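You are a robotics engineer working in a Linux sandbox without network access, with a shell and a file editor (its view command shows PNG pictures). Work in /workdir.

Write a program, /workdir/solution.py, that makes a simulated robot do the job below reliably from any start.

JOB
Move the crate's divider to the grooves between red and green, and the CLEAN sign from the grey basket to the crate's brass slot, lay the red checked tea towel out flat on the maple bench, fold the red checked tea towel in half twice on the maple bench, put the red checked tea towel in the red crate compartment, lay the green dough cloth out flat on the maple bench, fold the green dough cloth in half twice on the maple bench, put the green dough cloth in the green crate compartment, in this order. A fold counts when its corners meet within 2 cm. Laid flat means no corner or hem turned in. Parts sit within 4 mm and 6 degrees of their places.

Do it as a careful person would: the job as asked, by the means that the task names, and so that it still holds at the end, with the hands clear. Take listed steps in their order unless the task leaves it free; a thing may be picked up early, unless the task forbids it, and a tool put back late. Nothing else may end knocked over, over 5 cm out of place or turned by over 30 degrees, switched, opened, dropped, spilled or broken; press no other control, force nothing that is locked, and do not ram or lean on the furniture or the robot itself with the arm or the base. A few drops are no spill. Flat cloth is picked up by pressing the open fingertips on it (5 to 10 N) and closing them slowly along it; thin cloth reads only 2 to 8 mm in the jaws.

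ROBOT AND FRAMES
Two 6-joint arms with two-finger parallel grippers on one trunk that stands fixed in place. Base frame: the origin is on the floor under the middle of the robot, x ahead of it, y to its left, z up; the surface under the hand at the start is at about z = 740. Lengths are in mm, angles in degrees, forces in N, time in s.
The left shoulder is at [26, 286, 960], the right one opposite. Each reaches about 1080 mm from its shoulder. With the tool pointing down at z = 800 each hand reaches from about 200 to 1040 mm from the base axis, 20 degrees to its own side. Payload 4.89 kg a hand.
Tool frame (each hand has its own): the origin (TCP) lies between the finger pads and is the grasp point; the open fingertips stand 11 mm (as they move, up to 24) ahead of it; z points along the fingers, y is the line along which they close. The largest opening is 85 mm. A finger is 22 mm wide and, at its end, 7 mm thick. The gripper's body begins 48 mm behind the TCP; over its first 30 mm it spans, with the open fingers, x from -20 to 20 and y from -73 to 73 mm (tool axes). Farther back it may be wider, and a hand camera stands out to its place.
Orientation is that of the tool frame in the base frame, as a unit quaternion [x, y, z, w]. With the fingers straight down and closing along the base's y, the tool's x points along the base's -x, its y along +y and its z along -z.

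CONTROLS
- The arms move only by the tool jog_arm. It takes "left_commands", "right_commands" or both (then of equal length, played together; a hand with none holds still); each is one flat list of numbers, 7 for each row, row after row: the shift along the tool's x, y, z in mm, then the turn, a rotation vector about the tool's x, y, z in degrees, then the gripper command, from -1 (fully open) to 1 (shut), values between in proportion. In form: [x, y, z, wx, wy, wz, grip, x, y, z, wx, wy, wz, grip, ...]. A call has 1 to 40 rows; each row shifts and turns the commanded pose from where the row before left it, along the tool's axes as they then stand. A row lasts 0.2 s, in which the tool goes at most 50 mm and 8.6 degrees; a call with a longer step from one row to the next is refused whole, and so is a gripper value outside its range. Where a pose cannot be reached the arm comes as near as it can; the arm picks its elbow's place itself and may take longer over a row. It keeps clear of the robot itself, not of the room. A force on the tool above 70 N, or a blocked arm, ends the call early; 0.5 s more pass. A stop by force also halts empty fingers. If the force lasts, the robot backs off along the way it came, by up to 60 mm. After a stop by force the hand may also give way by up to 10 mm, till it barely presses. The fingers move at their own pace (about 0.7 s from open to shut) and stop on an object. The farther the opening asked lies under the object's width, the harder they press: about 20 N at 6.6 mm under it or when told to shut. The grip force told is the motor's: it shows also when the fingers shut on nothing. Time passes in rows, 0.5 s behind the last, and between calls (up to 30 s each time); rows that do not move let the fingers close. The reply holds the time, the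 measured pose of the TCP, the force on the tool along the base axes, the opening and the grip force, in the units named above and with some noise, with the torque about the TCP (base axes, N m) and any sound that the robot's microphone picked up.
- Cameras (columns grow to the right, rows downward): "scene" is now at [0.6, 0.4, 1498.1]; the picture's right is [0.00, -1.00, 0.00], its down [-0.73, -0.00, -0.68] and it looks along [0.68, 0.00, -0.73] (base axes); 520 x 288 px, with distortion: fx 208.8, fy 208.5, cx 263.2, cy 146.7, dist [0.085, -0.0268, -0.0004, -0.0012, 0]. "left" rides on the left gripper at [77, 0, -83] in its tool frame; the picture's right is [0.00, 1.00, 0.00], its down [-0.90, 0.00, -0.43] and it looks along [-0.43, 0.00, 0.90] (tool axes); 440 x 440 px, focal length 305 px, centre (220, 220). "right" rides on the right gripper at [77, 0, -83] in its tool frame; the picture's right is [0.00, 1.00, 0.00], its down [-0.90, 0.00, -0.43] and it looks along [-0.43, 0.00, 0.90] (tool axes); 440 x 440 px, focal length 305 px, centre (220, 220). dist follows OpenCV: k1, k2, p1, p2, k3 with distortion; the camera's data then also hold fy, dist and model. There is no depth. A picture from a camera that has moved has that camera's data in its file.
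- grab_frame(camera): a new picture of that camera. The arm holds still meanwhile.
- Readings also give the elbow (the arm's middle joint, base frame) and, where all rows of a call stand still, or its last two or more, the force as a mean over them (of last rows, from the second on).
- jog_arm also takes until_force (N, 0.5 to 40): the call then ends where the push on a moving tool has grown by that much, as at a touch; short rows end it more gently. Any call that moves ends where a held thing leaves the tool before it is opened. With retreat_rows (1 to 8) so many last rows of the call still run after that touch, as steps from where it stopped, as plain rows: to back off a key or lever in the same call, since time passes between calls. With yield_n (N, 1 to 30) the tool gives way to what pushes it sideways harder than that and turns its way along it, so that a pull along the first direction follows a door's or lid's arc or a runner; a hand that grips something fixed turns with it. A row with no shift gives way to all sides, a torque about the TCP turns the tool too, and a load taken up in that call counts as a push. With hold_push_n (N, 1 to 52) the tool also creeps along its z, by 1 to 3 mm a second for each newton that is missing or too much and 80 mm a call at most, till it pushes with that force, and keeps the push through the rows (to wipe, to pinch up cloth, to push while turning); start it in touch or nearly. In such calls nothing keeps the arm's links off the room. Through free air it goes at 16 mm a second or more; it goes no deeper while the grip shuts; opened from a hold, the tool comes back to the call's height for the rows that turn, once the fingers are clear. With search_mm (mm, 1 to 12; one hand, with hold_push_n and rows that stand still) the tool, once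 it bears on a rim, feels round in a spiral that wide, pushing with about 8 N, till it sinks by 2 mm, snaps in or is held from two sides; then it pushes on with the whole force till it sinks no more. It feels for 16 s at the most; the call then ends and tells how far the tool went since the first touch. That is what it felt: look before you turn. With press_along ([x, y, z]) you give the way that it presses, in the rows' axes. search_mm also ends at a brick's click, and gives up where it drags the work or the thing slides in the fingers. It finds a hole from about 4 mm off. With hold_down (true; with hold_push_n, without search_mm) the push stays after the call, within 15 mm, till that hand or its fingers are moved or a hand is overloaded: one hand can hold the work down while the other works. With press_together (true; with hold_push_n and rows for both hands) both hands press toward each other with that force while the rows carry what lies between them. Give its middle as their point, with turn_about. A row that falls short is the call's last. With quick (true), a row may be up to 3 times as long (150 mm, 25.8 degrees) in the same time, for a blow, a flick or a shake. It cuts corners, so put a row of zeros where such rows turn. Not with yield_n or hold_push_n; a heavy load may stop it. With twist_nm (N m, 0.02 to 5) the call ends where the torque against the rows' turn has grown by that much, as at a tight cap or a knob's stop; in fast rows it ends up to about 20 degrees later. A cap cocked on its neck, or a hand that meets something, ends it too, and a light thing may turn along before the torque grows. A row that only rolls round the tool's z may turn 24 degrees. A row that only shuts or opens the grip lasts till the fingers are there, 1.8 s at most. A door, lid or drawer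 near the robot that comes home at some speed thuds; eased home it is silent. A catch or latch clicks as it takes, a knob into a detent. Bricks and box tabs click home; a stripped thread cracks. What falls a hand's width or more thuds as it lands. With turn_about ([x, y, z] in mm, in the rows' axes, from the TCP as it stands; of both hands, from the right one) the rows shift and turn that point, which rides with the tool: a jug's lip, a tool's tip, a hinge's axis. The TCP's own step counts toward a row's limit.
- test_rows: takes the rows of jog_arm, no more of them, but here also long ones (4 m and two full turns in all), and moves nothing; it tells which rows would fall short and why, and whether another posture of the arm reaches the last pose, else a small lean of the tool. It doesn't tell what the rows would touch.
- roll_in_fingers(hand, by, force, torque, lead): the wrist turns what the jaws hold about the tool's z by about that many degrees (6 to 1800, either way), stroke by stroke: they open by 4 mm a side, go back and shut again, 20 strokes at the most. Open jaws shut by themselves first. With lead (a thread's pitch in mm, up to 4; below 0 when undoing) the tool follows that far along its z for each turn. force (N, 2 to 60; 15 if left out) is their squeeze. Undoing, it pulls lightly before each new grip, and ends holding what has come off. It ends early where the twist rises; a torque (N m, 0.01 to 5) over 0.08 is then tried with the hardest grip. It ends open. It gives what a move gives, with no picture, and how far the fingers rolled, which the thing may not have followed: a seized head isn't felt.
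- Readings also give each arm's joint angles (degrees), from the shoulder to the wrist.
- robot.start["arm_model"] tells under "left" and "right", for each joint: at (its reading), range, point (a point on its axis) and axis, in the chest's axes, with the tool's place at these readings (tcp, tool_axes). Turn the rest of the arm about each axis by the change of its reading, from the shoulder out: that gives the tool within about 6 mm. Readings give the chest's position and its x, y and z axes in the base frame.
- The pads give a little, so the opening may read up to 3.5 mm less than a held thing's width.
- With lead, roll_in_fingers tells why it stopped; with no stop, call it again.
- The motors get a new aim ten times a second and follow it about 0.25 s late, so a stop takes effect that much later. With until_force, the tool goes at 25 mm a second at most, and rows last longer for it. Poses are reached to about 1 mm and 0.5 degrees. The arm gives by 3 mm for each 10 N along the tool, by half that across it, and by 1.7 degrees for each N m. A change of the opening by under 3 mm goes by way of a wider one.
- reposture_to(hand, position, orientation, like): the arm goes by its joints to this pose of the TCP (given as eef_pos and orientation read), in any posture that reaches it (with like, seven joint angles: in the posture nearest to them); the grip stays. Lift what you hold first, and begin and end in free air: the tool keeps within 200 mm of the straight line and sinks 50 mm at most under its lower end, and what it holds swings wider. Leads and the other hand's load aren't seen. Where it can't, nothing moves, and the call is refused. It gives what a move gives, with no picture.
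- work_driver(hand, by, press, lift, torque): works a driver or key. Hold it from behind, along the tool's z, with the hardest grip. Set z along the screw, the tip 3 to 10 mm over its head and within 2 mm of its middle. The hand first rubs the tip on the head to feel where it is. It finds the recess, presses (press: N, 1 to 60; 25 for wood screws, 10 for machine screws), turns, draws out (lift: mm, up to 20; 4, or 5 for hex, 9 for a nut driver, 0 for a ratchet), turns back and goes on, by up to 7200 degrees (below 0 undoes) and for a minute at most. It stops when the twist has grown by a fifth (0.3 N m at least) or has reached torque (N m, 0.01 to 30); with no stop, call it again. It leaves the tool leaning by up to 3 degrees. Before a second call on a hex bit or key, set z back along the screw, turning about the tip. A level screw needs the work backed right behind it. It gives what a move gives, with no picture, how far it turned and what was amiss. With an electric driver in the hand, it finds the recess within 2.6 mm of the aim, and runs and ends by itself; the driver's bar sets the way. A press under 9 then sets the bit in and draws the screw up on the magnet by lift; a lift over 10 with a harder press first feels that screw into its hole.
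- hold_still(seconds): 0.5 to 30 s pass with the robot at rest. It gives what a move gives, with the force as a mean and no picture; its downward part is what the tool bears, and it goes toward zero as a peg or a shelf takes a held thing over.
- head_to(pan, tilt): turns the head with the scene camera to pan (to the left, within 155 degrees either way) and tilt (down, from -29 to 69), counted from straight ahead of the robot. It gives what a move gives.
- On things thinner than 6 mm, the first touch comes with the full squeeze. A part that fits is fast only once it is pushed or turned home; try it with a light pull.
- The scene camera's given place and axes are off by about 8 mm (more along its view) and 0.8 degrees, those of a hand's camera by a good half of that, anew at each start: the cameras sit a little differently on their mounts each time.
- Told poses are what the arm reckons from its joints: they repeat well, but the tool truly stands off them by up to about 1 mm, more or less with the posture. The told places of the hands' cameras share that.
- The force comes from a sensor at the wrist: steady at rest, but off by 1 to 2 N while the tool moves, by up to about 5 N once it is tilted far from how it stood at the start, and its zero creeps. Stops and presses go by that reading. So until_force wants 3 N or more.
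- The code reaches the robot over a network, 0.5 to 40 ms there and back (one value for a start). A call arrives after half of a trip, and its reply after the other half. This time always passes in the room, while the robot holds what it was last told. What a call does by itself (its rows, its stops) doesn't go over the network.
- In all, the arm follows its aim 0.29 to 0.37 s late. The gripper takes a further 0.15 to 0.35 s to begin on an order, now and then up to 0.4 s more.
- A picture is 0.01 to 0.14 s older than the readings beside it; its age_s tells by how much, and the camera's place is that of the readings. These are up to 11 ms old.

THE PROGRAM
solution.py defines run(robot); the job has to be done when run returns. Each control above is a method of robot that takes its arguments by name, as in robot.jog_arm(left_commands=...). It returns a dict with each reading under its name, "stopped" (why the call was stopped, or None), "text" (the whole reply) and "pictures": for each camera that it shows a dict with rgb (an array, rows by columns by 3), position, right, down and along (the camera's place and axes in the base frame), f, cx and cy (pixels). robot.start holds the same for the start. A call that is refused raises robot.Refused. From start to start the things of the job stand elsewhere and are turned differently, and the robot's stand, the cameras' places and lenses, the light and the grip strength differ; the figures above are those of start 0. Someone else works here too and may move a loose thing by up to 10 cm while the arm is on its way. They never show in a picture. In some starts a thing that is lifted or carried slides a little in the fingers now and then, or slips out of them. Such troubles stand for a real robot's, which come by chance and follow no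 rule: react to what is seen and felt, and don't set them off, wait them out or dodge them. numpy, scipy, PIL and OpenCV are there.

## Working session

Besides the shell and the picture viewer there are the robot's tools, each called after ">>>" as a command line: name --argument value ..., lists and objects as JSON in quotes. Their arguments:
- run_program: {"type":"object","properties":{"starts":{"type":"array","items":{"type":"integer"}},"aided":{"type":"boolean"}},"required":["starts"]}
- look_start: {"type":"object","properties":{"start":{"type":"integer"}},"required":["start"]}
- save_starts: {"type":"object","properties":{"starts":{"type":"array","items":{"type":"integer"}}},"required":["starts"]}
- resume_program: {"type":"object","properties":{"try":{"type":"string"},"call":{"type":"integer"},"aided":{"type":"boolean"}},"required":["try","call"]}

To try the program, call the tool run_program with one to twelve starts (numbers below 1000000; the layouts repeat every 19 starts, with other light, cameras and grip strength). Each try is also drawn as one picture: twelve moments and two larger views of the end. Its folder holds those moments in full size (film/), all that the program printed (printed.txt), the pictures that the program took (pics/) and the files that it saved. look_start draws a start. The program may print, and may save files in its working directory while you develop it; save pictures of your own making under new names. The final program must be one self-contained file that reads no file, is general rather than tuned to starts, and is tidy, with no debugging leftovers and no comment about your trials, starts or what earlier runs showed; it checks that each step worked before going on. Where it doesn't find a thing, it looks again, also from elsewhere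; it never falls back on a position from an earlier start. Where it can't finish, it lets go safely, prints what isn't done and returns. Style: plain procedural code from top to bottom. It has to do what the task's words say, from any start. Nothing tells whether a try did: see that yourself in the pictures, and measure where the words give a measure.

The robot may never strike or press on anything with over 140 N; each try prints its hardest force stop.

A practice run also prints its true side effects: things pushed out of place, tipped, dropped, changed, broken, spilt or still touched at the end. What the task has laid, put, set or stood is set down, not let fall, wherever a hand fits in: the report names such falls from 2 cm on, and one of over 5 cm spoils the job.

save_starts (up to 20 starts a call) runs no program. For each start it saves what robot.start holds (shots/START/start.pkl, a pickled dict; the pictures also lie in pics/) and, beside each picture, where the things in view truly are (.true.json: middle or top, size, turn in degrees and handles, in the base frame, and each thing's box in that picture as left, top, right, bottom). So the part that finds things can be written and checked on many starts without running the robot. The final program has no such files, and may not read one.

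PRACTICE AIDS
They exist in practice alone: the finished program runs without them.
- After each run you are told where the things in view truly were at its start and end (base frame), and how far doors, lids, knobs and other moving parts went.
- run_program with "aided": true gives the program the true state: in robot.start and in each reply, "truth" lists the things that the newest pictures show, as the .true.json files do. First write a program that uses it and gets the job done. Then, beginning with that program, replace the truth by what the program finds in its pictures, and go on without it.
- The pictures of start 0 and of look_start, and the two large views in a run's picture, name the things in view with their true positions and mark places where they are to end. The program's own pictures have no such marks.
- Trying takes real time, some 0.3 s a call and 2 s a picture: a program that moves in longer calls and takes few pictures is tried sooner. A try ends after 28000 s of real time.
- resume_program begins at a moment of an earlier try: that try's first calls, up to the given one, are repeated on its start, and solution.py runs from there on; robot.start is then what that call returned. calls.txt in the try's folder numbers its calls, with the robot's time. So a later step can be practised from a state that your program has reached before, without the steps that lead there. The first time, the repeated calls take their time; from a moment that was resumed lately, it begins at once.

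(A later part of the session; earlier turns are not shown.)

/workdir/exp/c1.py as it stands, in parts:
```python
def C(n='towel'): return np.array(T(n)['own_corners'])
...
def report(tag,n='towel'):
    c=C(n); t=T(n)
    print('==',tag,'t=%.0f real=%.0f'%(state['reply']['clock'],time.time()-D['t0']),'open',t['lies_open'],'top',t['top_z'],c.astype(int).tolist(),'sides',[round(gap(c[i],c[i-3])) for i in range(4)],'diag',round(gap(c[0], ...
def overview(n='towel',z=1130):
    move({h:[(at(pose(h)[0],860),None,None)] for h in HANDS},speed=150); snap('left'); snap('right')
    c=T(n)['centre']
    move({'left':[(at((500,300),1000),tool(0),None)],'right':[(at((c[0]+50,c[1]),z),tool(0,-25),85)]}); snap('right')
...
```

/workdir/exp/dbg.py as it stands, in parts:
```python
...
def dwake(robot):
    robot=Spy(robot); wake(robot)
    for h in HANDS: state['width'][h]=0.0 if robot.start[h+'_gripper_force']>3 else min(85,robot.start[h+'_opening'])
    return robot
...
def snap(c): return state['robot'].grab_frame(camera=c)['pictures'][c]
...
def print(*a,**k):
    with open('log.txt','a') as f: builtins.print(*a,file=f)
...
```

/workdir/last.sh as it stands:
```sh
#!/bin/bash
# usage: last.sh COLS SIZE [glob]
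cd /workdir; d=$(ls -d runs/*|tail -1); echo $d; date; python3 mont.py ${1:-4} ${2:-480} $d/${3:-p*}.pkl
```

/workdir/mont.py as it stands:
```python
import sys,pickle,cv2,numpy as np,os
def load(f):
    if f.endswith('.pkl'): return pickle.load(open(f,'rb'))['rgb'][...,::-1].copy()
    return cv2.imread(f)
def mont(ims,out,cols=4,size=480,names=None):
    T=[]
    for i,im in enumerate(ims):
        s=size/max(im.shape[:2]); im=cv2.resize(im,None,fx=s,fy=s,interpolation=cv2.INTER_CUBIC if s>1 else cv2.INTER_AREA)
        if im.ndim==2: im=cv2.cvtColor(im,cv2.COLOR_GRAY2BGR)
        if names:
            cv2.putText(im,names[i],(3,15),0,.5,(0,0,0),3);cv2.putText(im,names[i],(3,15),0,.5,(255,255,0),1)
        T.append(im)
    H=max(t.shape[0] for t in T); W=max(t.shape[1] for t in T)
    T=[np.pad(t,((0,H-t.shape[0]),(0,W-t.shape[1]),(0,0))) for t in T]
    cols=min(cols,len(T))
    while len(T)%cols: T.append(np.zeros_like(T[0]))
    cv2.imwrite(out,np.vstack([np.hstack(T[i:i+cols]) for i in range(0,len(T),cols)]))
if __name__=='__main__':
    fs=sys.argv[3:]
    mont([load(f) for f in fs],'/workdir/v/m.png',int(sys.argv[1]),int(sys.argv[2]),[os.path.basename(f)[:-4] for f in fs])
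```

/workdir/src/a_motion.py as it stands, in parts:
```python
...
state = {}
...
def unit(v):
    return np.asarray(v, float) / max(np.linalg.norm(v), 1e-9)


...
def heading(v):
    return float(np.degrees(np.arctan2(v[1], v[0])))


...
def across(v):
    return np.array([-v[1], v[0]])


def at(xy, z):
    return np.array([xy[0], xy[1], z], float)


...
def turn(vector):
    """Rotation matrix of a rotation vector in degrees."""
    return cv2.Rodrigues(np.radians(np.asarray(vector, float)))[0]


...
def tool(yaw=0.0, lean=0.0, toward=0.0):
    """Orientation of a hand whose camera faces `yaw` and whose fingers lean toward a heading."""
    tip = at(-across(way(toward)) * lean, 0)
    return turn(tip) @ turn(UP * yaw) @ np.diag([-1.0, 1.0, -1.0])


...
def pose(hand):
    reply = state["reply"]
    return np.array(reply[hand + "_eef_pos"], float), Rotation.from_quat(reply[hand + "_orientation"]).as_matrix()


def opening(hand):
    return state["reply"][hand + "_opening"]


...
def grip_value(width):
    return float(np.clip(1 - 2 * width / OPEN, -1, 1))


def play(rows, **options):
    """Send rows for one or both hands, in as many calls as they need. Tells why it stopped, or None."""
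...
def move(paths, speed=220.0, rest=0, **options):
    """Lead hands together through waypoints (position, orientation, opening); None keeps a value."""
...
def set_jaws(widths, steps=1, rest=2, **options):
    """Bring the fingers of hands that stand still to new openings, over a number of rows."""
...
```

View /workdir/start0/pics/000_scene.png

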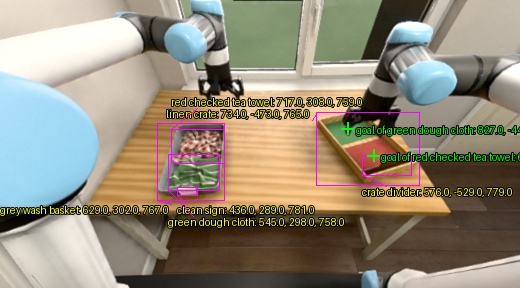

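```bash
cd /workdir && cat shots/0/pics/*scene*.true.json | head -150; ls runs | tail -20; ls runs/009_start171; cat runs/009_start171/log.txt
```

```text
{"time_s": 0.0, "things": [{"name": "linen crate", "centre": [734.0, -473.0, 765.0], "size": [258.0, 401.0, 50.0], "yaw": 109.0, "tilt": 0, "foot_top_z": [740.0, 790.0], "box": [316, 112, 419, 185]}, {"name": "crate divider", "centre": [576.0, -529.0, 779.0], "size": [241.0, 6.0, 66.0], "yaw": 109.0, "tilt": 0, "foot_top_z": [746.0, 812.0], "box": [362, 155, 411, 175]}, {"name": "clean sign", "centre": [436.0, 289.0, 781.0], "size": [60.0, 4.0, 70.0], "yaw": -86.0, "tilt": 0, "foot_top_z": [746.0, 816.0], "box": [177, 187, 197, 195]}, {"name": "red checked tea towel", "centre": [717.0, 308.0, 759.0], "corners": [[613.0, 412.0, 768.0], [642.0, 201.0, 750.0], [811.0, 207.0, 749.0], [808.0, 422.0, 746.0]], "top_z": 796.0, "own_corners": [[808.0, 422.0, 746.0], [613.0, 412.0, 768.0], [653.0, 195.0, 747.0], [811.0, 207.0, 749.0]], "lies_open": 0.32, "box": [171, 129, 224, 163]}, {"name": "maple bench", "top": [810.0, -10.0, 740.0], "size": [1360.0, 830.0], "yaw": 90.0}, {"name": "red crate compartment", "top": [641.0, -506.0, 746.0], "size": [244.0, 190.0], "yaw": 109.0}, {"name": "green dough cloth", "centre": [545.0, 298.0, 758.0], "corners": [[445.0, 386.0, 753.0], [459.0, 193.0, 745.0], [645.0, 208.0, 745.0], [617.0, 385.0, 767.0]], "top_z": 798.0, "own_corners": [[617.0, 385.0, 767.0], [445.0, 386.0, 753.0], [459.0, 193.0, 745.0], [645.0, 208.0, 745.0]], "lies_open": 0.45, "box": [168, 154, 219, 190]}, {"name": "green crate compartment", "top": [827.0, -440.0, 746.0], "size": [244.0, 166.0], "yaw": 109.0}, {"name": "grey wash basket", "centre": [629.0, 302.0, 767.0], "size": [235.0, 397.0, 55.0], "yaw": -86.0, "tilt":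 0, "foot_top_z": [740.0, 795.0], "box": [157, 123, 224, 200]}]}008_start171
008_start19
008_start190
008_start209
008_start38
008_start57
008_start76
008_start95
009_start0
009_start114
009_start133
009_start152
009_start171
009_start19
009_start190
009_start209
009_start38
009_start57
009_start76
009_start95
calls.txt
film
film.png
log.txt
p013_left.pkl
p014_right.pkl
p016_right.pkl
p023_left.pkl
p024_right.pkl
p026_right.pkl
p030_left.pkl
p031_right.pkl
p032_scene.pkl
p034_left.pkl
p035_right.pkl
p037_left.pkl
p038_right.pkl
p040_left.pkl
p041_right.pkl
p043_right.pkl
p047_left.pkl
p048_right.pkl
p049_scene.pkl
p051_left.pkl
p052_right.pkl
p054_left.pkl
p055_right.pkl
p057_left.pkl
p058_right.pkl
p060_right.pkl
p066_left.pkl
p067_right.pkl
p069_right.pkl
pics
printed.txt
solution.py
{'tilt': 0, 'h': 25, 'open': 60, 'fwd': 0, 'sweep': 0}
  #1 jog 19r 7s t=5 l [662.9, 394.5, 778.5] F[0.4, 0.2, 0.0] o42.4 g0.0 r [670.6, 212.2, 778.2] F[0.1, 0.0, 0.6] o42.4 g0.1  
  #2 jog 15r 48s t=14 l [663.4, 394.0, 769.2] F[-1.1, -0.5, 9.5] o2.3 g44.2 r [671.0, 212.8, 771.0] F[0.3, 1.4, 5.7] o4.4 g5.4  
pinched [(2.3, 44.2, np.float64(769.2)), (4.4, 5.4, np.float64(771.0))]
  #3 jog 11r 17s t=17 l [598.8, 330.4, 1106.1] F[0.5, -0.3, -0.1] o2.3 g44.1 r [598.9, 60.4, 1106.3] F[-0.2, 0.3, 0.2] o4.0 g4.9  
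  #4 jog 7r 9s t=19 l [729.5, 109.6, 1110.2] F[0.1, 0.3, -0.3] o2.3 g43.9 r [730.3, -210.1, 1111.1] F[0.1, 0.5, 0.0] o4.0 g4.2  
  #5 jog 2r 4s t=20 l [730.1, 118.8, 1050.9] F[0.1, -0.6, 0.3] o2.3 g43.6 r [729.6, -218.1, 1050.1] F[-0.3, 0.8, 0.5] o4.0 g4.8  
  #6 jog 1r 3s t=21 l [730.2, 123.7, 1049.9] F[-0.1, -0.5, 0.1] o2.3 g43.9 r [730.3, -224.3, 1049.5] F[0.4, 1.1, 0.1] o4.0 g4.3  
  #7 jog 1r 3s t=22 l [730.8, 128.0, 1049.8] F[0.1, -0.7, -0.2] o2.3 g43.7 r [730.0, -227.9, 1050.4] F[0.0, 0.9, 0.3] o4.0 g4.3  
  #8 jog 1r 3s t=23 l [729.9, 131.9, 1049.9] F[0.2, -2.1, 0.2] o2.3 g43.7 r [729.7, -231.5, 1049.5] F[0.0, 2.4, 0.0] o4.0 g4.2  
  #9 jog 1r 5s t=24 l [729.6, 128.7, 1009.8] F[0.4, -0.2, 0.1] o2.3 g44.0 r [730.3, -228.5, 1010.6] F[0.4, 0.1, 0.3] o4.0 g4.2  
  #10 jog 12r 15s t=27 l [479.7, 125.7, 785.8] F[0.7, 0.1, 0.3] o2.3 g43.6 r [479.1, -229.3, 785.5] F[-0.1, 0.1, 0.1] o4.0 g4.9  
  #11 jog 1r 5s t=29 l [479.3, 125.8, 785.7] F[0.2, 0.3, 0.4] o40.3 g0.0 r [478.6, -229.3, 785.7] F[-0.2, 0.6, -0.1] o39.9 g0.1  
  #12 jog 3r 3s t=30 l [478.9, 126.2, 860.2] F[0.2, -0.1, -0.1] o40.3 g0.2 r [478.8, -229.5, 859.7] F[0.2, 0.2, 0.6] o39.9 g0.1  
  #13 pic left
  #14 pic right
  #15 jog 12r 4s t=33 l [501.0, 300.5, 1000.0] F[-0.2, -0.3, -0.3] o40.3 g0.1 r [607.7, -61.2, 1130.0] F[0.7, 1.6, 1.1] o84.8 g0.1  
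  #16 pic right
== first t=33 real=128 open 0.82 top 775.0 [[701, 151, 741], [508, 143, 743], [461, -249, 741], [684, -270, 743]] sides [193, 395, 224, 421] diag 466 449
  #17 jog 18r 5s t=38 l [672.5, 138.6, 769.4] F[0.1, -0.3, 0.2] o38.4 g0.0 r [656.9, -254.6, 770.2] F[0.6, 0.6, 0.6] o38.4 g0.1  
  #18 jog 14r 10s t=42 l [655.5, 139.6, 765.1] F[1.0, 0.0, 6.7] o2.7 g14.4 r [640.3, -253.6, 765.4] F[1.2, 0.4, 6.9] o2.3 g43.7  
pinched [(2.7, 14.4, 765.1), (2.3, 43.7, 765.4)]
  #19 jog 11r 10s t=45 l [468.9, 141.5, 1067.3] F[0.1, -0.2, -0.4] o2.7 g15.0 r [469.6, -251.2, 1067.5] F[-0.1, 0.6, -0.1] o2.3 g44.5  
  #20 jog 17r 17s t=49 l [751.2, 141.8, 769.5] F[0.1, 0.0, 0.3] o2.7 g14.5 r [750.8, -251.7, 769.3] F[-0.5, 0.9, 0.7] o2.3 g43.7  
  #21 jog 1r 4s t=50 l [751.3, 141.7, 769.5] F[-0.1, 0.2, 0.2] o60.1 g0.1 r [750.6, -251.7, 769.3] F[-0.2, 0.2, 0.2] o60.5 g0.1  
  #22 jog 4r 2s t=52 l [751.1, 141.8, 859.4] F[-0.4, -0.3, -0.1] o60.1 g0.0 r [751.0, -251.8, 860.0] F[0.0, 0.6, 0.2] o60.5 g0.1  
  #23 pic left
  #24 pic right
  #25 jog 12r 3s t=55 l [499.9, 299.7, 1000.0] F[0.2, -0.1, 0.1] o60.1 g0.1 r [695.6, -75.0, 1106.4] F[1.1, 0.9, 1.3] o85.3 g0.1  ['right hand out of reach, approached as far as the ']
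  #26 pic right
== flat t=55 real=182 open 1.0 top 751.0 [[786, 153, 741], [496, 152, 741], [499, -266, 746], [787, -262, 741]] sides [290, 418, 288, 415] diag 508 506
  #27 jog 12r 5s t=59 l [510.0, 125.2, 770.3] F[0.0, 0.0, 0.3] o38.0 g0.0 r [771.1, 124.3, 770.6] F[0.1, 0.3, 0.2] o38.0 g0.0  
  #28 jog 14r 15s t=63 l [510.6, 107.1, 765.2] F[0.9, -0.9, 6.7] o2.7 g14.2 r [771.7, 106.2, 765.4] F[-2.1, -0.3, 8.9] o2.3 g16.9  
pinched [(2.7, 14.2, 765.2), (2.3, 16.9, 765.4)]
== fold1 pinched t=63 real=201 open 0.95 top 755.0 [[792, 119, 741], [498, 122, 741], [499, -266, 746], [787, -262, 741]] sides [294, 388, 288, 381] diag 484 481
  #29 jog 18r 17s t=67 l [512.2, -187.0, 835.5] F[0.2, 0.3, 0.4] o2.3 g14.2 r [773.2, -183.2, 834.6] F[0.2, -0.2, 0.8] o2.3 g16.7  
  #30 pic left
  #31 pic right
  #32 pic scene
  #33 jog 4r 6s t=69 l [513.2, -219.4, 788.9] F[-0.1, 0.3, 0.0] o2.3 g15.0 r [772.6, -215.9, 788.4] F[0.3, 1.0, 0.3] o2.3 g16.9  
== fold1 held t=69 real=227 open 0.5 top 779.0 [[793, -211, 750], [499, -212, 751], [499, -266, 746], [790, -262, 742]] sides [294, 54, 291, 52] diag 299 295
  #34 pic left
  #35 pic right
  #36 jog 2r 5s t=71 l [513.2, -219.4, 788.8] F[-0.3, 0.4, 0.0] o60.1 g0.0 r [772.6, -215.8, 788.3] F[0.0, 0.6, 0.5] o60.5 g0.2  
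  #37 pic left
  #38 pic right
== fold1 open t=71 real=235 open 0.5 top 759.0 [[793, -208, 744], [497, -214, 747], [499, -266, 745], [792, -262, 742]] sides [296, 52, 293, 54] diag 300 299
  #39 jog 3r 1s t=72 l [512.5, -219.1, 859.7] F[-0.2, 0.1, -0.2] o60.1 g0.2 r [772.3, -215.6, 859.6] F[0.5, -0.2, 0.0] o60.5 g0.2  
  #40 pic left
  #41 pic right
  #42 jog 13r 4s t=76 l [499.2, 299.3, 1001.1] F[-0.3, -0.2, 0.0] o60.1 g0.0 r [691.6, -166.4, 1050.7] F[1.1, 1.3, 0.8] o85.3 g0.0  
  #43 pic right
== fold1 t=76 real=242 open 0.5 top 759.0 [[793, -208, 744], [497, -214, 747], [499, -266, 745], [792, -262, 742]] sides [296, 52, 293, 54] diag 300 299
  #44 jog 17r 6s t=81 l [761.0, -76.5, 772.0] F[0.1, -0.1, 0.9] o38.0 g0.0 r [763.6, -249.9, 774.0] F[0.3, 0.4, 0.8] o38.4 g0.0  
  #45 jog 14r 16s t=84 l [744.1, -77.2, 766.7] F[-0.5, -1.6, 7.3] o2.7 g16.0 r [746.2, -249.8, 765.6] F[1.8, 0.4, 6.2] o2.1 g43.6  
pinched [(2.7, 16.0, 766.7), (2.1, 43.6, 765.6)]
== fold2 pinched t=84 real=264 open 0.47 top 771.0 [[792, -185, 748], [499, -212, 748], [499, -264, 745], [762, -261, 741]] sides [294, 52, 263, 82] diag 303 268
  #46 jog 11r 17s t=87 l [562.2, -77.3, 817.6] F[0.0, 0.1, 0.4] o2.3 g14.1 r [564.7, -251.8, 819.4] F[0.0, 0.2, 0.0] o2.1 g43.5  
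  #47 pic left
  #48 pic right
  #49 pic scene
  #50 jog 3r 9s t=88 l [542.3, -79.3, 791.7] F[0.3, -0.4, 0.4] o2.3 g14.1 r [544.3, -251.7, 791.6] F[0.1, 0.1, 0.6] o2.1 g43.9  
== fold2 held t=88 real=292 open 0.25 top 794.0 [[584, -175, 761], [497, -215, 746], [499, -264, 745], [550, -263, 752]] sides [97, 49, 51, 95] diag 124 72
  #51 pic left
  #52 pic right
  #53 jog 2r 8s t=91 l [542.3, -79.3, 791.6] F[0.1, 0.0, 0.2] o60.5 g0.0 r [544.2, -251.6, 791.6] F[0.3, 0.1, 0.2] o60.9 g0.0  
  #54 pic left
  #55 pic right
== fold2 open t=91 real=302 open 0.25 top 789.0 [[574, -180, 757], [498, -215, 746], [499, -264, 745], [551, -267, 746]] sides [84, 49, 52, 91] diag 113 74
  #56 jog 3r 2s t=92 l [542.4, -79.4, 859.5] F[0.0, 0.2, -0.4] o60.5 g0.1 r [544.2, -251.7, 859.6] F[-0.4, 0.0, 0.0] o60.9 g0.1  
  #57 pic left
  #58 pic right
  #59 jog 12r 4s t=95 l [500.4, 300.7, 999.3] F[0.1, 0.1, -0.3] o60.5 g0.0 r [615.4, -163.8, 1050.1] F[1.2, 1.1, 1.2] o85.3 g0.1  
  #60 pic right
== fold2 t=95 real=310 open 0.25 top 789.0 [[574, -180, 757], [498, -215, 746], [499, -264, 745], [551, -267, 746]] sides [84, 49, 52, 91] diag 113 74
  #61 jog 6r 2s t=97 r [552.7, -246.7, 849.9] F[-0.1, 0.6, -0.1] o0.0 g35.8  
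  #62 jog 3r 3s t=98 r [553.8, -247.1, 774.9] F[0.2, 0.5, 0.8] o0.0 g35.1  
  #63 jog 8r 8s t=101 r [551.5, -261.5, 771.4] F[-0.5, 1.2, 0.5] o0.0 g35.3  
  #64 jog 2r 3s t=102 r [551.8, -261.4, 830.0] F[-0.3, 0.7, 0.3] o0.0 g35.4  
  #65 jog 5r 2s t=104 l [501.8, 300.4, 860.6] F[0.3, 0.3, 0.5] o60.5 g0.0 r [551.9, -261.6, 859.8] F[0.0, 0.8, 0.2] o0.0 g35.5  
  #66 pic left
  #67 pic right
  #68 jog 5r 2s t=105 l [499.4, 300.6, 999.7] F[-0.1, 0.0, -0.7] o60.5 g0.1 r [614.2, -163.5, 999.4] F[1.0, 1.1, 1.1] o85.3 g0.1  
  #69 pic right
== dragged t=105 real=332 open 0.25 top 789.0 [[573, -182, 757], [498, -216, 746], [499, -264, 745], [549, -269, 745]] sides [83, 48, 50, 91] diag 111 74
```

```bash
cd /workdir && cat > exp/c3.py <<'EOF'
def pinch4(g,w,z=740,steps=5,push=7,shift=None):
    move({h:[(at(pose(h)[0],max(pose(h)[0][2],850)),None,w),(at((pose(h)[0][:2]+p)/2,900),tool(-25 if h=='left' else 25),w),(at(p,z)-R[:,2]*100,R,w),(at(p,z)-R[:,2]*33,R,w)] for h,(p,R) in g.items()})
    rows={}
    for h in g:
        state['width'][h]=0
        rows[h]=[[0]*6+[grip_value(w)]]*4+[[0,0,0,0,0,0,grip_value(x)] for x in np.linspace(w,0,steps+1)[1:]]+[[0]*6+[1]]*5
    play(rows,hold_push_n=push)
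    print('pinched',[(opening(h),state['reply'][h+'_gripper_force'],float(pose(h)[0][2])) for h in g])
def fold_mid(g,lay,L,V,tag,n='towel',z=740):
    pinch4(g,V.get('w',38),z=z,push=V.get('push',7)); snap('left'); report(tag+' pinched',n)
    def P(*pts):
        out={}
        for h,(p,R0) in g.items():
            out[h]=[]
            for s,zz,tl in pts:
                R=turn(at(across(lay)*tl,0))@R0
                out[h].append((at(p+lay*s,740+zz)-R[:,2]*24,R,None))
        return out
    back=V.get('back',-L/2); t=V['tilt']
    move(P((0,L*.6,0),(back,L+10,0)),speed=130,rest=2); snap('scene'); report(tag+' hang',n)
    move(P((back+25,L-30,0),(back+L-10,30,t),(back+L+20,V['h'],t)),speed=120,rest=1); snap('left'); snap('right'); report(tag+' held',n)
    set_jaws({h:V['open'] for h in g},rest=1)
    move({h:[(pose(h)[0]-pose(h)[1][:,2]*50+at(lay*V.get('fwd',0),0),None,None),(at(pose(h)[0],860),g[h][1],None)] for h in g},speed=120)
    overview(n,z=1030); report(tag,n)
EOF
cat > exp/e8.py <<'EOF'
def run(robot):
    robot=dwake(robot); V=dict(tilt=35,h=9,open=20)
    snap('right')
    c=C()[:,:2]; a=(c[1]+c[2])/2; b=(c[0]+c[3])/2; e=unit(b-a)
    fold_mid({'left':(a+e*14,tool(heading(e))),'right':(b-e*14,tool(heading(e)))},across(e),209,V,'fold1')
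    c=C()[:,:2]; a=c.mean(0); e=across(unit(c[0]+c[3]-c[1]-c[2])); b=a+e*205
    fold_mid({'left':(b-e*14,tool(heading(-e))),'right':(a+e*16,tool(heading(e)))},across(e),146,V,'fold2',z=742)
EOF
cat src/a_motion.py exp/dbg.py exp/c1.py exp/c2.py exp/c3.py exp/e8.py > solution.py
```

```text
(no output)
```

>>> resume_program --try "009_start171" --call 26 --aided true

```text
start 171: the program ran to its end; ended at 102 s after 31 calls; force stops 0; side effects: none; picture: runs/010_start171/film.png
truly, at the start (base frame, mm): linen crate middle [734.0, -473.0, 765.0], turned 109.0 degrees; crate divider middle [576.0, -529.0, 779.0], turned 109.0 degrees; clean sign middle [436.0, 290.0, 781.0], turned -86.0 degrees; red checked tea towel middle [717.0, 308.0, 759.0], its own corners [[808.0, 423.0, 746.0], [613.0, 412.0, 768.0], [653.0, 195.0, 747.0], [811.0, 207.0, 749.0]], 32% lying open; maple bench top [810.0, -10.0, 740.0], turned 90.0 degrees; red crate compartment top [641.0, -506.0, 746.0], turned 109.0 degrees; green dough cloth middle [545.0, 298.0, 758.0], its own corners [[617.0, 385.0, 767.0], [445.0, 386.0, 753.0], [459.0, 193.0, 745.0], [645.0, 208.0, 745.0]], 45% lying open; green crate compartment top [828.0, -440.0, 746.0], turned 109.0 degrees; grey wash basket middle [629.0, 302.0, 767.0], turned -86.0 degrees
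truly, at the end (base frame, mm): linen crate middle [734.0, -473.0, 765.0], turned 109.0 degrees; crate divider middle [576.0, -529.0, 779.0], turned 109.0 degrees; clean sign middle [436.0, 290.0, 781.0], turned -86.0 degrees; red checked tea towel middle [633.0, -42.0, 742.0], its own corners [[792.0, -130.0, 741.0], [495.0, -141.0, 741.0], [489.0, -151.0, 746.0], [783.0, -144.0, 744.0]], 53% lying open; maple bench top [810.0, -10.0, 740.0], turned 90.0 degrees; green dough cloth middle [547.0, 298.0, 758.0], its own corners [[639.0, 390.0, 745.0], [445.0, 386.0, 753.0], [459.0, 193.0, 745.0], [656.0, 210.0, 745.0]], 49% lying open; grey wash basket middle [629.0, 302.0, 767.0], turned -86.0 degrees
```

```bash
cd /workdir && cat runs/010_start171/log.txt && ./last.sh 5 330
```

```text
  #1 pic right
  #2 jog 13r 3s t=59 l [510.1, -55.7, 771.3] F[0.0, -0.1, 0.1] o38.0 g0.1 r [772.1, -56.0, 773.1] F[0.2, 0.4, 0.3] o38.0 g0.1  
  #3 jog 14r 19s t=69 l [510.8, -56.2, 764.9] F[1.0, -1.5, 6.5] o2.3 g43.7 r [772.6, -55.8, 765.4] F[0.9, 0.2, 5.9] o2.3 g43.4  
pinched [(2.3, 43.7, 764.9), (2.3, 43.4, 765.4)]
  #4 pic left
== fold1 pinched t=69 real=138 open 0.92 top 756.0 [[793, 136, 741], [496, 134, 741], [497, -250, 745], [792, -245, 742]] sides [297, 384, 295, 381] diag 486 481
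  #5 jog 13r 8s t=73 l [512.8, -161.6, 979.6] F[0.0, 0.2, -0.5] o2.3 g43.5 r [773.6, -159.9, 979.1] F[0.3, 0.3, 0.0] o2.3 g43.5  
  #6 pic scene
== fold1 hang t=73 real=147 open 0.08 top 970.0 [[795, -161, 760], [505, -155, 761], [497, -163, 763], [786, -166, 764]] sides [290, 11, 289, 11] diag 298 281
  #7 jog 16r 10s t=76 l [510.7, 51.2, 789.1] F[0.6, 0.2, 0.8] o2.1 g43.6 r [771.0, 36.5, 803.1] F[0.0, -0.3, 2.1] o2.3 g43.9  ['right hand out of reach, approached as far as the ']
  #8 pic left
  #9 pic right
== fold1 held t=76 real=158 open 0.5 top 794.0 [[796, -144, 741], [500, -142, 742], [494, -151, 747], [787, -157, 743]] sides [296, 12, 293, 16] diag 302 287
  #10 jog 2r 3s t=78 l [511.0, 51.1, 789.7] F[1.0, 0.1, 0.9] o19.9 g0.1 r [771.1, 36.4, 803.0] F[-0.6, 0.4, 1.9] o20.4 g0.1  
  #11 jog 8r 1s t=78 l [511.2, 61.3, 802.8] F[1.0, 0.6, 0.2] o19.9 g0.1 r [769.4, 39.0, 810.4] F[-0.5, 0.4, 2.0] o20.4 g0.1  ['right hand out of reach, approached as far as the ']
  #12 jog 2r 1s t=80 l [510.7, 60.7, 860.4] F[1.0, 0.4, 0.5] o19.9 g0.2 r [768.3, 38.1, 834.7] F[-0.2, 0.5, 1.4] o20.4 g0.0  ['right hand out of reach, approached as far as the ']
  #13 pic left
  #14 pic right
  #15 jog 7r 1s t=82 l [499.8, 299.7, 1000.6] F[0.1, -0.5, -0.1] o19.9 g0.0 r [691.5, -49.6, 1030.5] F[1.2, 1.8, 1.4] o84.8 g0.1  
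  #16 pic right
== fold1 t=82 real=165 open 0.54 top 756.0 [[796, -144, 741], [500, -142, 742], [494, -151, 747], [787, -157, 743]] sides [296, 12, 293, 16] diag 302 287
  #17 jog 16r 3s t=86 l [645.6, 41.9, 774.5] F[0.1, 0.2, 0.7] o38.0 g0.0 r [644.1, -131.4, 774.9] F[-0.2, 0.5, 0.4] o38.0 g0.1  
  #18 jog 14r 5s t=89 l [646.5, 41.9, 765.7] F[0.0, 0.3, 2.3] o22.9 g1.0 r [644.8, -130.9, 766.7] F[-0.8, -0.1, 2.1] o20.4 g1.0 stopped in row 6 (left hand): the held thing left the tool; the comman 
pinched [(22.9, 1.0, 765.7), (20.4, 1.0, 766.7)]
  #19 pic left
== fold2 pinched t=89 real=174 open 0.52 top 758.0 [[791, -144, 741], [507, -143, 742], [502, -152, 747], [780, -158, 744]] sides [284, 11, 278, 18] diag 289 273
  #20 jog 10r 4s t=91 l [719.6, 41.5, 919.7] F[-0.1, 0.1, 0.0] o0.0 g35.4 r [717.0, -133.8, 919.1] F[-0.1, 0.6, 0.4] o0.0 g31.7  
  #21 pic scene
== fold2 hang t=91 real=178 open 0.52 top 756.0 [[797, -135, 741], [506, -145, 742], [501, -154, 747], [787, -150, 744]] sides [291, 11, 286, 18] diag 297 281
  #22 jog 12r 3s t=94 l [540.3, 44.1, 768.0] F[0.1, -0.7, 0.9] o0.0 g35.2 r [537.9, -132.0, 768.2] F[-0.7, 0.1, -0.7] o0.0 g31.8  
  #23 pic left
  #24 pic right
== fold2 held t=94 real=183 open 0.53 top 755.0 [[797, -135, 741], [502, -142, 741], [496, -151, 747], [787, -150, 744]] sides [295, 12, 291, 18] diag 301 285
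  #25 jog 2r 4s t=96 l [540.3, 43.9, 768.8] F[0.6, -1.0, 2.2] o19.9 g0.0 r [537.8, -131.7, 768.8] F[-0.6, -0.2, 1.6] o19.9 g0.1  
  #26 jog 8r 3s t=98 l [540.4, 44.3, 859.6] F[-0.3, 0.1, 0.0] o19.9 g0.0 r [537.9, -132.2, 860.2] F[0.2, 0.1, -0.1] o19.9 g0.1  
  #27 jog 1r 1s t=99 l [540.3, 44.1, 859.6] F[-0.3, 0.0, -0.2] o19.9 g0.0 r [538.2, -132.2, 860.1] F[0.3, 0.4, 0.2] o19.9 g0.1  
  #28 pic left
  #29 pic right
  #30 jog 11r 2s t=102 l [500.3, 299.5, 1001.2] F[-0.1, -0.2, -0.2] o19.9 g0.0 r [683.3, -42.0, 1029.0] F[0.8, 1.4, 0.6] o85.3 g0.0  
  #31 pic right
== fold2 t=102 real=193 open 0.53 top 755.0 [[792, -130, 741], [495, -141, 741], [489, -151, 746], [783, -144, 744]] sides [297, 13, 294, 17] diag 304 288
runs/010_start171
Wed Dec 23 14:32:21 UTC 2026
```

View /workdir/v/m.png

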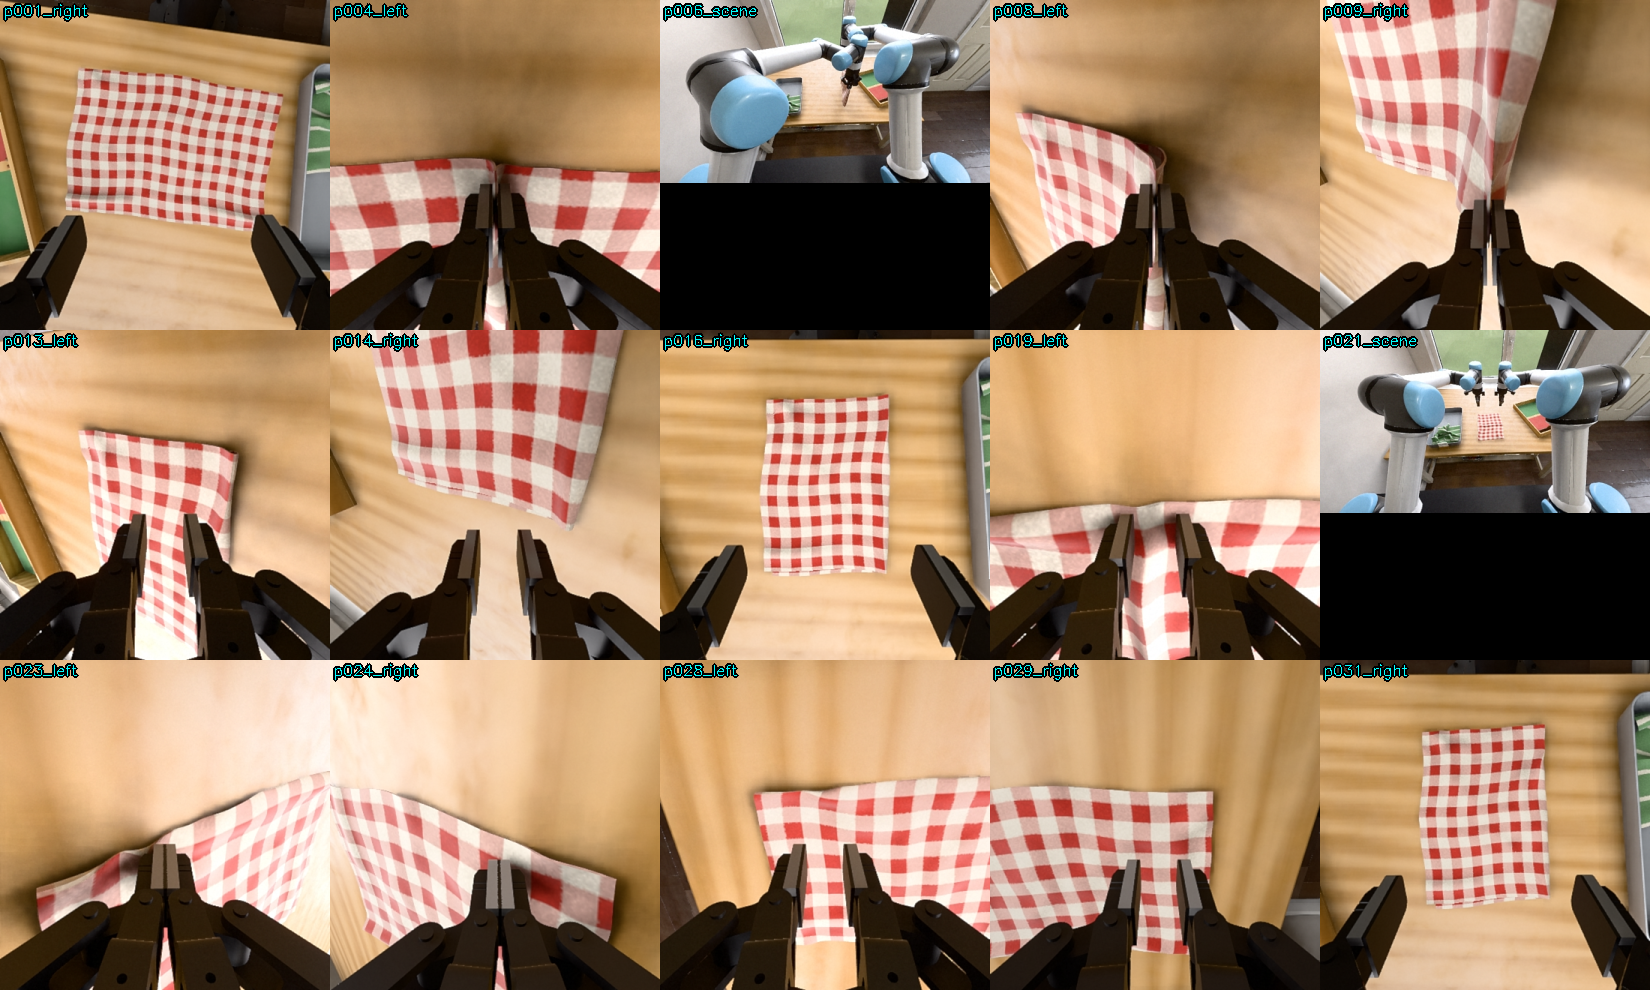

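```bash
cd /workdir && python3 - <<'EOF'
s=open('exp/c3.py').read()
a=s.index("    rows={}\n"); b=s.index("    print('pinched'")
s=s[:a]+"""    for k in range(4):
        rows={}
        for h in g:
            state['width'][h]=0; o=w if k==0 else opening(h); n=max(1,round(steps*max(opening(x) for x in g)/w))
            rows[h]=[[0]*6+[grip_value(o)]]*(4 if k==0 else 0)+[[0,0,0,0,0,0,grip_value(x)] for x in np.linspace(o,0,n+1)[1:]]+[[0]*6+[1]]*4
        if not play(rows,hold_push_n=push): break
"""+s[b:]
open('exp/c3.py','w').write(s)
EOF
cat > exp/e8.py <<'EOF'
def run(robot):
    robot=dwake(robot); V=dict(tilt=0,h=14,open=45)
    snap('right')
    c=C()[:,:2]; a=(c[1]+c[2])/2; b=(c[0]+c[3])/2; e=unit(b-a); lay=across(e); a=a-lay*4; b=b-lay*4
    fold_mid({'left':(a+e*14,tool(heading(e))),'right':(b-e*14,tool(heading(e)))},lay,209,V,'fold1')
    c=C()[:,:2]; a=c.mean(0); e=across(unit(c[0]+c[3]-c[1]-c[2])); lay=across(e); a=a-lay*4; b=a+e*205
    fold_mid({'left':(b-e*14,tool(heading(-e))),'right':(a+e*16,tool(heading(e)))},lay,146,V,'fold2',z=742)
EOF
cat src/a_motion.py exp/dbg.py exp/c1.py exp/c2.py exp/c3.py exp/e8.py > solution.py
```

```text
(no output)
```

>>> resume_program --try "009_start171" --call 26 --aided true

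```text
start 171: the program ran to its end; ended at 103 s after 31 calls; force stops 0; side effects: none; picture: runs/011_start171/film.png
truly, at the start (base frame, mm): linen crate middle [734.0, -473.0, 765.0], turned 109.0 degrees; crate divider middle [576.0, -529.0, 779.0], turned 109.0 degrees; clean sign middle [436.0, 290.0, 781.0], turned -86.0 degrees; red checked tea towel middle [717.0, 308.0, 759.0], its own corners [[808.0, 423.0, 746.0], [613.0, 412.0, 768.0], [653.0, 195.0, 747.0], [811.0, 207.0, 749.0]], 32% lying open; maple bench top [810.0, -10.0, 740.0], turned 90.0 degrees; red crate compartment top [641.0, -506.0, 746.0], turned 109.0 degrees; green dough cloth middle [545.0, 298.0, 758.0], its own corners [[617.0, 385.0, 767.0], [445.0, 386.0, 753.0], [459.0, 193.0, 745.0], [645.0, 208.0, 745.0]], 45% lying open; green crate compartment top [828.0, -440.0, 746.0], turned 109.0 degrees; grey wash basket middle [629.0, 302.0, 767.0], turned -86.0 degrees
truly, at the end (base frame, mm): linen crate middle [734.0, -473.0, 765.0], turned 109.0 degrees; crate divider middle [576.0, -529.0, 779.0], turned 109.0 degrees; clean sign middle [436.0, 290.0, 781.0], turned -86.0 degrees; red checked tea towel middle [625.0, 4.0, 753.0], its own corners [[757.0, -20.0, 741.0], [615.0, -22.0, 744.0], [651.0, -146.0, 741.0], [674.0, -125.0, 741.0]], 34% lying open; maple bench top [810.0, -10.0, 740.0], turned 90.0 degrees; green dough cloth middle [547.0, 298.0, 758.0], its own corners [[639.0, 390.0, 745.0], [445.0, 386.0, 753.0], [459.0, 193.0, 745.0], [656.0, 210.0, 745.0]], 49% lying open; grey wash basket middle [629.0, 302.0, 767.0], turned -86.0 degrees
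```

```bash
cd /workdir && cat runs/011_start171/log.txt && ./last.sh 6 270
```

```text
  #1 pic right
  #2 jog 13r 2s t=59 l [510.7, -60.4, 771.8] F[-0.1, -0.2, 0.1] o38.0 g0.1 r [772.6, -59.7, 773.3] F[0.1, 0.4, 0.5] o38.0 g0.1  
  #3 jog 13r 11s t=65 l [511.0, -59.9, 765.0] F[0.9, 1.0, 6.9] o2.1 g44.4 r [772.7, -58.9, 765.4] F[-0.8, 2.0, 7.4] o2.3 g43.4  
pinched [(2.1, 44.4, 765.0), (2.3, 43.4, 765.4)]
  #4 pic left
== fold1 pinched t=65 real=15 open 0.92 top 756.0 [[792, 136, 741], [495, 133, 741], [497, -250, 745], [793, -246, 742]] sides [297, 383, 296, 382] diag 486 482
  #5 jog 13r 11s t=69 l [512.8, -164.7, 980.6] F[-0.2, 0.2, -0.3] o2.1 g43.3 r [771.9, -162.5, 979.9] F[0.0, 0.8, -0.1] o2.3 g44.0  
  #6 pic scene
== fold1 hang t=69 real=26 open 0.09 top 971.0 [[795, -162, 761], [502, -158, 762], [497, -166, 764], [784, -178, 767]] sides [293, 10, 287, 20] diag 298 283
  #7 jog 15r 9s t=72 l [510.5, 64.1, 777.9] F[0.0, -0.5, 0.2] o2.1 g43.4 r [772.8, 65.3, 777.8] F[0.5, 0.4, 1.2] o2.3 g43.3  
  #8 pic left
  #9 pic right
== fold1 held t=72 real=36 open 0.51 top 768.0 [[798, -116, 741], [500, -119, 743], [496, -129, 748], [791, -125, 743]] sides [298, 12, 295, 12] diag 302 291
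  #10 jog 2r 3s t=74 l [510.5, 63.8, 777.9] F[-0.1, 0.0, 0.3] o45.1 g0.0 r [772.8, 65.4, 777.9] F[0.0, 0.3, 1.0] o45.1 g0.0  
  #11 jog 5r 1s t=76 l [510.2, 64.0, 860.1] F[0.0, -0.1, -0.3] o45.1 g0.1 r [772.9, 65.2, 858.9] F[0.0, 0.0, 0.2] o45.1 g0.1  
  #12 jog 1r 0s t=77 l [510.3, 64.0, 860.1] F[0.1, 0.0, 0.1] o45.1 g0.1 r [773.0, 66.7, 861.1] F[-0.5, 0.2, 0.0] o45.1 g0.0  
  #13 pic left
  #14 pic right
  #15 jog 7r 1s t=79 l [499.3, 300.7, 999.3] F[-0.3, 0.0, -0.4] o45.1 g0.0 r [692.9, -22.0, 1030.8] F[1.0, 1.3, 1.2] o85.3 g0.0  
  #16 pic right
== fold1 t=79 real=43 open 0.53 top 757.0 [[798, -116, 741], [500, -119, 743], [496, -129, 748], [791, -125, 743]] sides [298, 12, 295, 12] diag 302 291
  #17 jog 16r 3s t=84 l [648.3, 68.6, 775.8] F[0.2, -0.3, 0.5] o38.0 g0.0 r [649.2, -105.3, 774.5] F[0.4, 0.2, 0.7] o38.0 g0.1  
  #18 jog 13r 14s t=90 l [648.6, 68.2, 765.7] F[-0.9, -1.9, 6.3] o2.1 g43.1 r [650.4, -104.7, 766.4] F[0.8, -0.1, 8.3] o2.1 g40.1  
pinched [(2.1, 43.1, 765.7), (2.1, 40.1, 766.4)]
  #19 pic left
== fold2 pinched t=90 real=60 open 0.48 top 757.0 [[788, -110, 741], [512, -122, 742], [527, -142, 745], [768, -126, 743]] sides [276, 25, 242, 26] diag 263 256
  #20 jog 10r 7s t=92 l [720.7, 70.1, 916.4] F[-0.1, -1.6, -0.7] o2.1 g43.1 r [723.3, -105.4, 915.7] F[-0.7, 1.8, 0.3] o2.1 g40.0  
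  #21 pic scene
== fold2 hang t=92 real=68 open 0.19 top 906.0 [[788, -33, 741], [621, -9, 743], [703, -138, 769], [756, -110, 778]] sides [169, 155, 61, 91] diag 138 172
  #22 jog 11r 8s t=95 l [555.1, 68.8, 777.8] F[0.1, -2.0, 0.4] o2.1 g43.1 r [556.6, -107.4, 778.5] F[0.1, 2.7, 2.2] o2.1 g40.5  
  #23 pic left
  #24 pic right
== fold2 held t=95 real=77 open 0.32 top 783.0 [[750, -15, 741], [615, -22, 744], [652, -146, 741], [674, -122, 742]] sides [135, 129, 33, 131] diag 164 116
  #25 jog 2r 4s t=97 l [555.2, 69.1, 777.7] F[0.1, 0.2, 0.2] o44.7 g0.0 r [556.5, -107.2, 778.9] F[0.3, 0.5, 0.1] o44.7 g0.2  
  #26 jog 5r 3s t=99 l [555.0, 69.0, 860.3] F[-0.4, 0.1, 0.0] o44.7 g0.1 r [556.5, -107.4, 860.0] F[0.3, 0.0, 0.1] o44.7 g0.1  
  #27 jog 1r 1s t=100 l [555.2, 68.9, 860.4] F[0.0, -0.2, -0.1] o44.7 g0.1 r [556.6, -107.3, 860.0] F[-0.1, 0.4, -0.1] o44.7 g0.0  
  #28 pic left
  #29 pic right
  #30 jog 12r 2s t=103 l [499.1, 300.6, 999.2] F[0.1, -0.2, 0.1] o44.7 g0.1 r [675.9, 5.1, 1028.4] F[0.6, 1.1, 1.1] o84.8 g0.0  
  #31 pic right
== fold2 t=103 real=87 open 0.34 top 782.0 [[757, -20, 741], [615, -22, 744], [651, -146, 741], [674, -125, 741]] sides [142, 129, 31, 134] diag 165 119
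runs/011_start171
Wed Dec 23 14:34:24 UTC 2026
```

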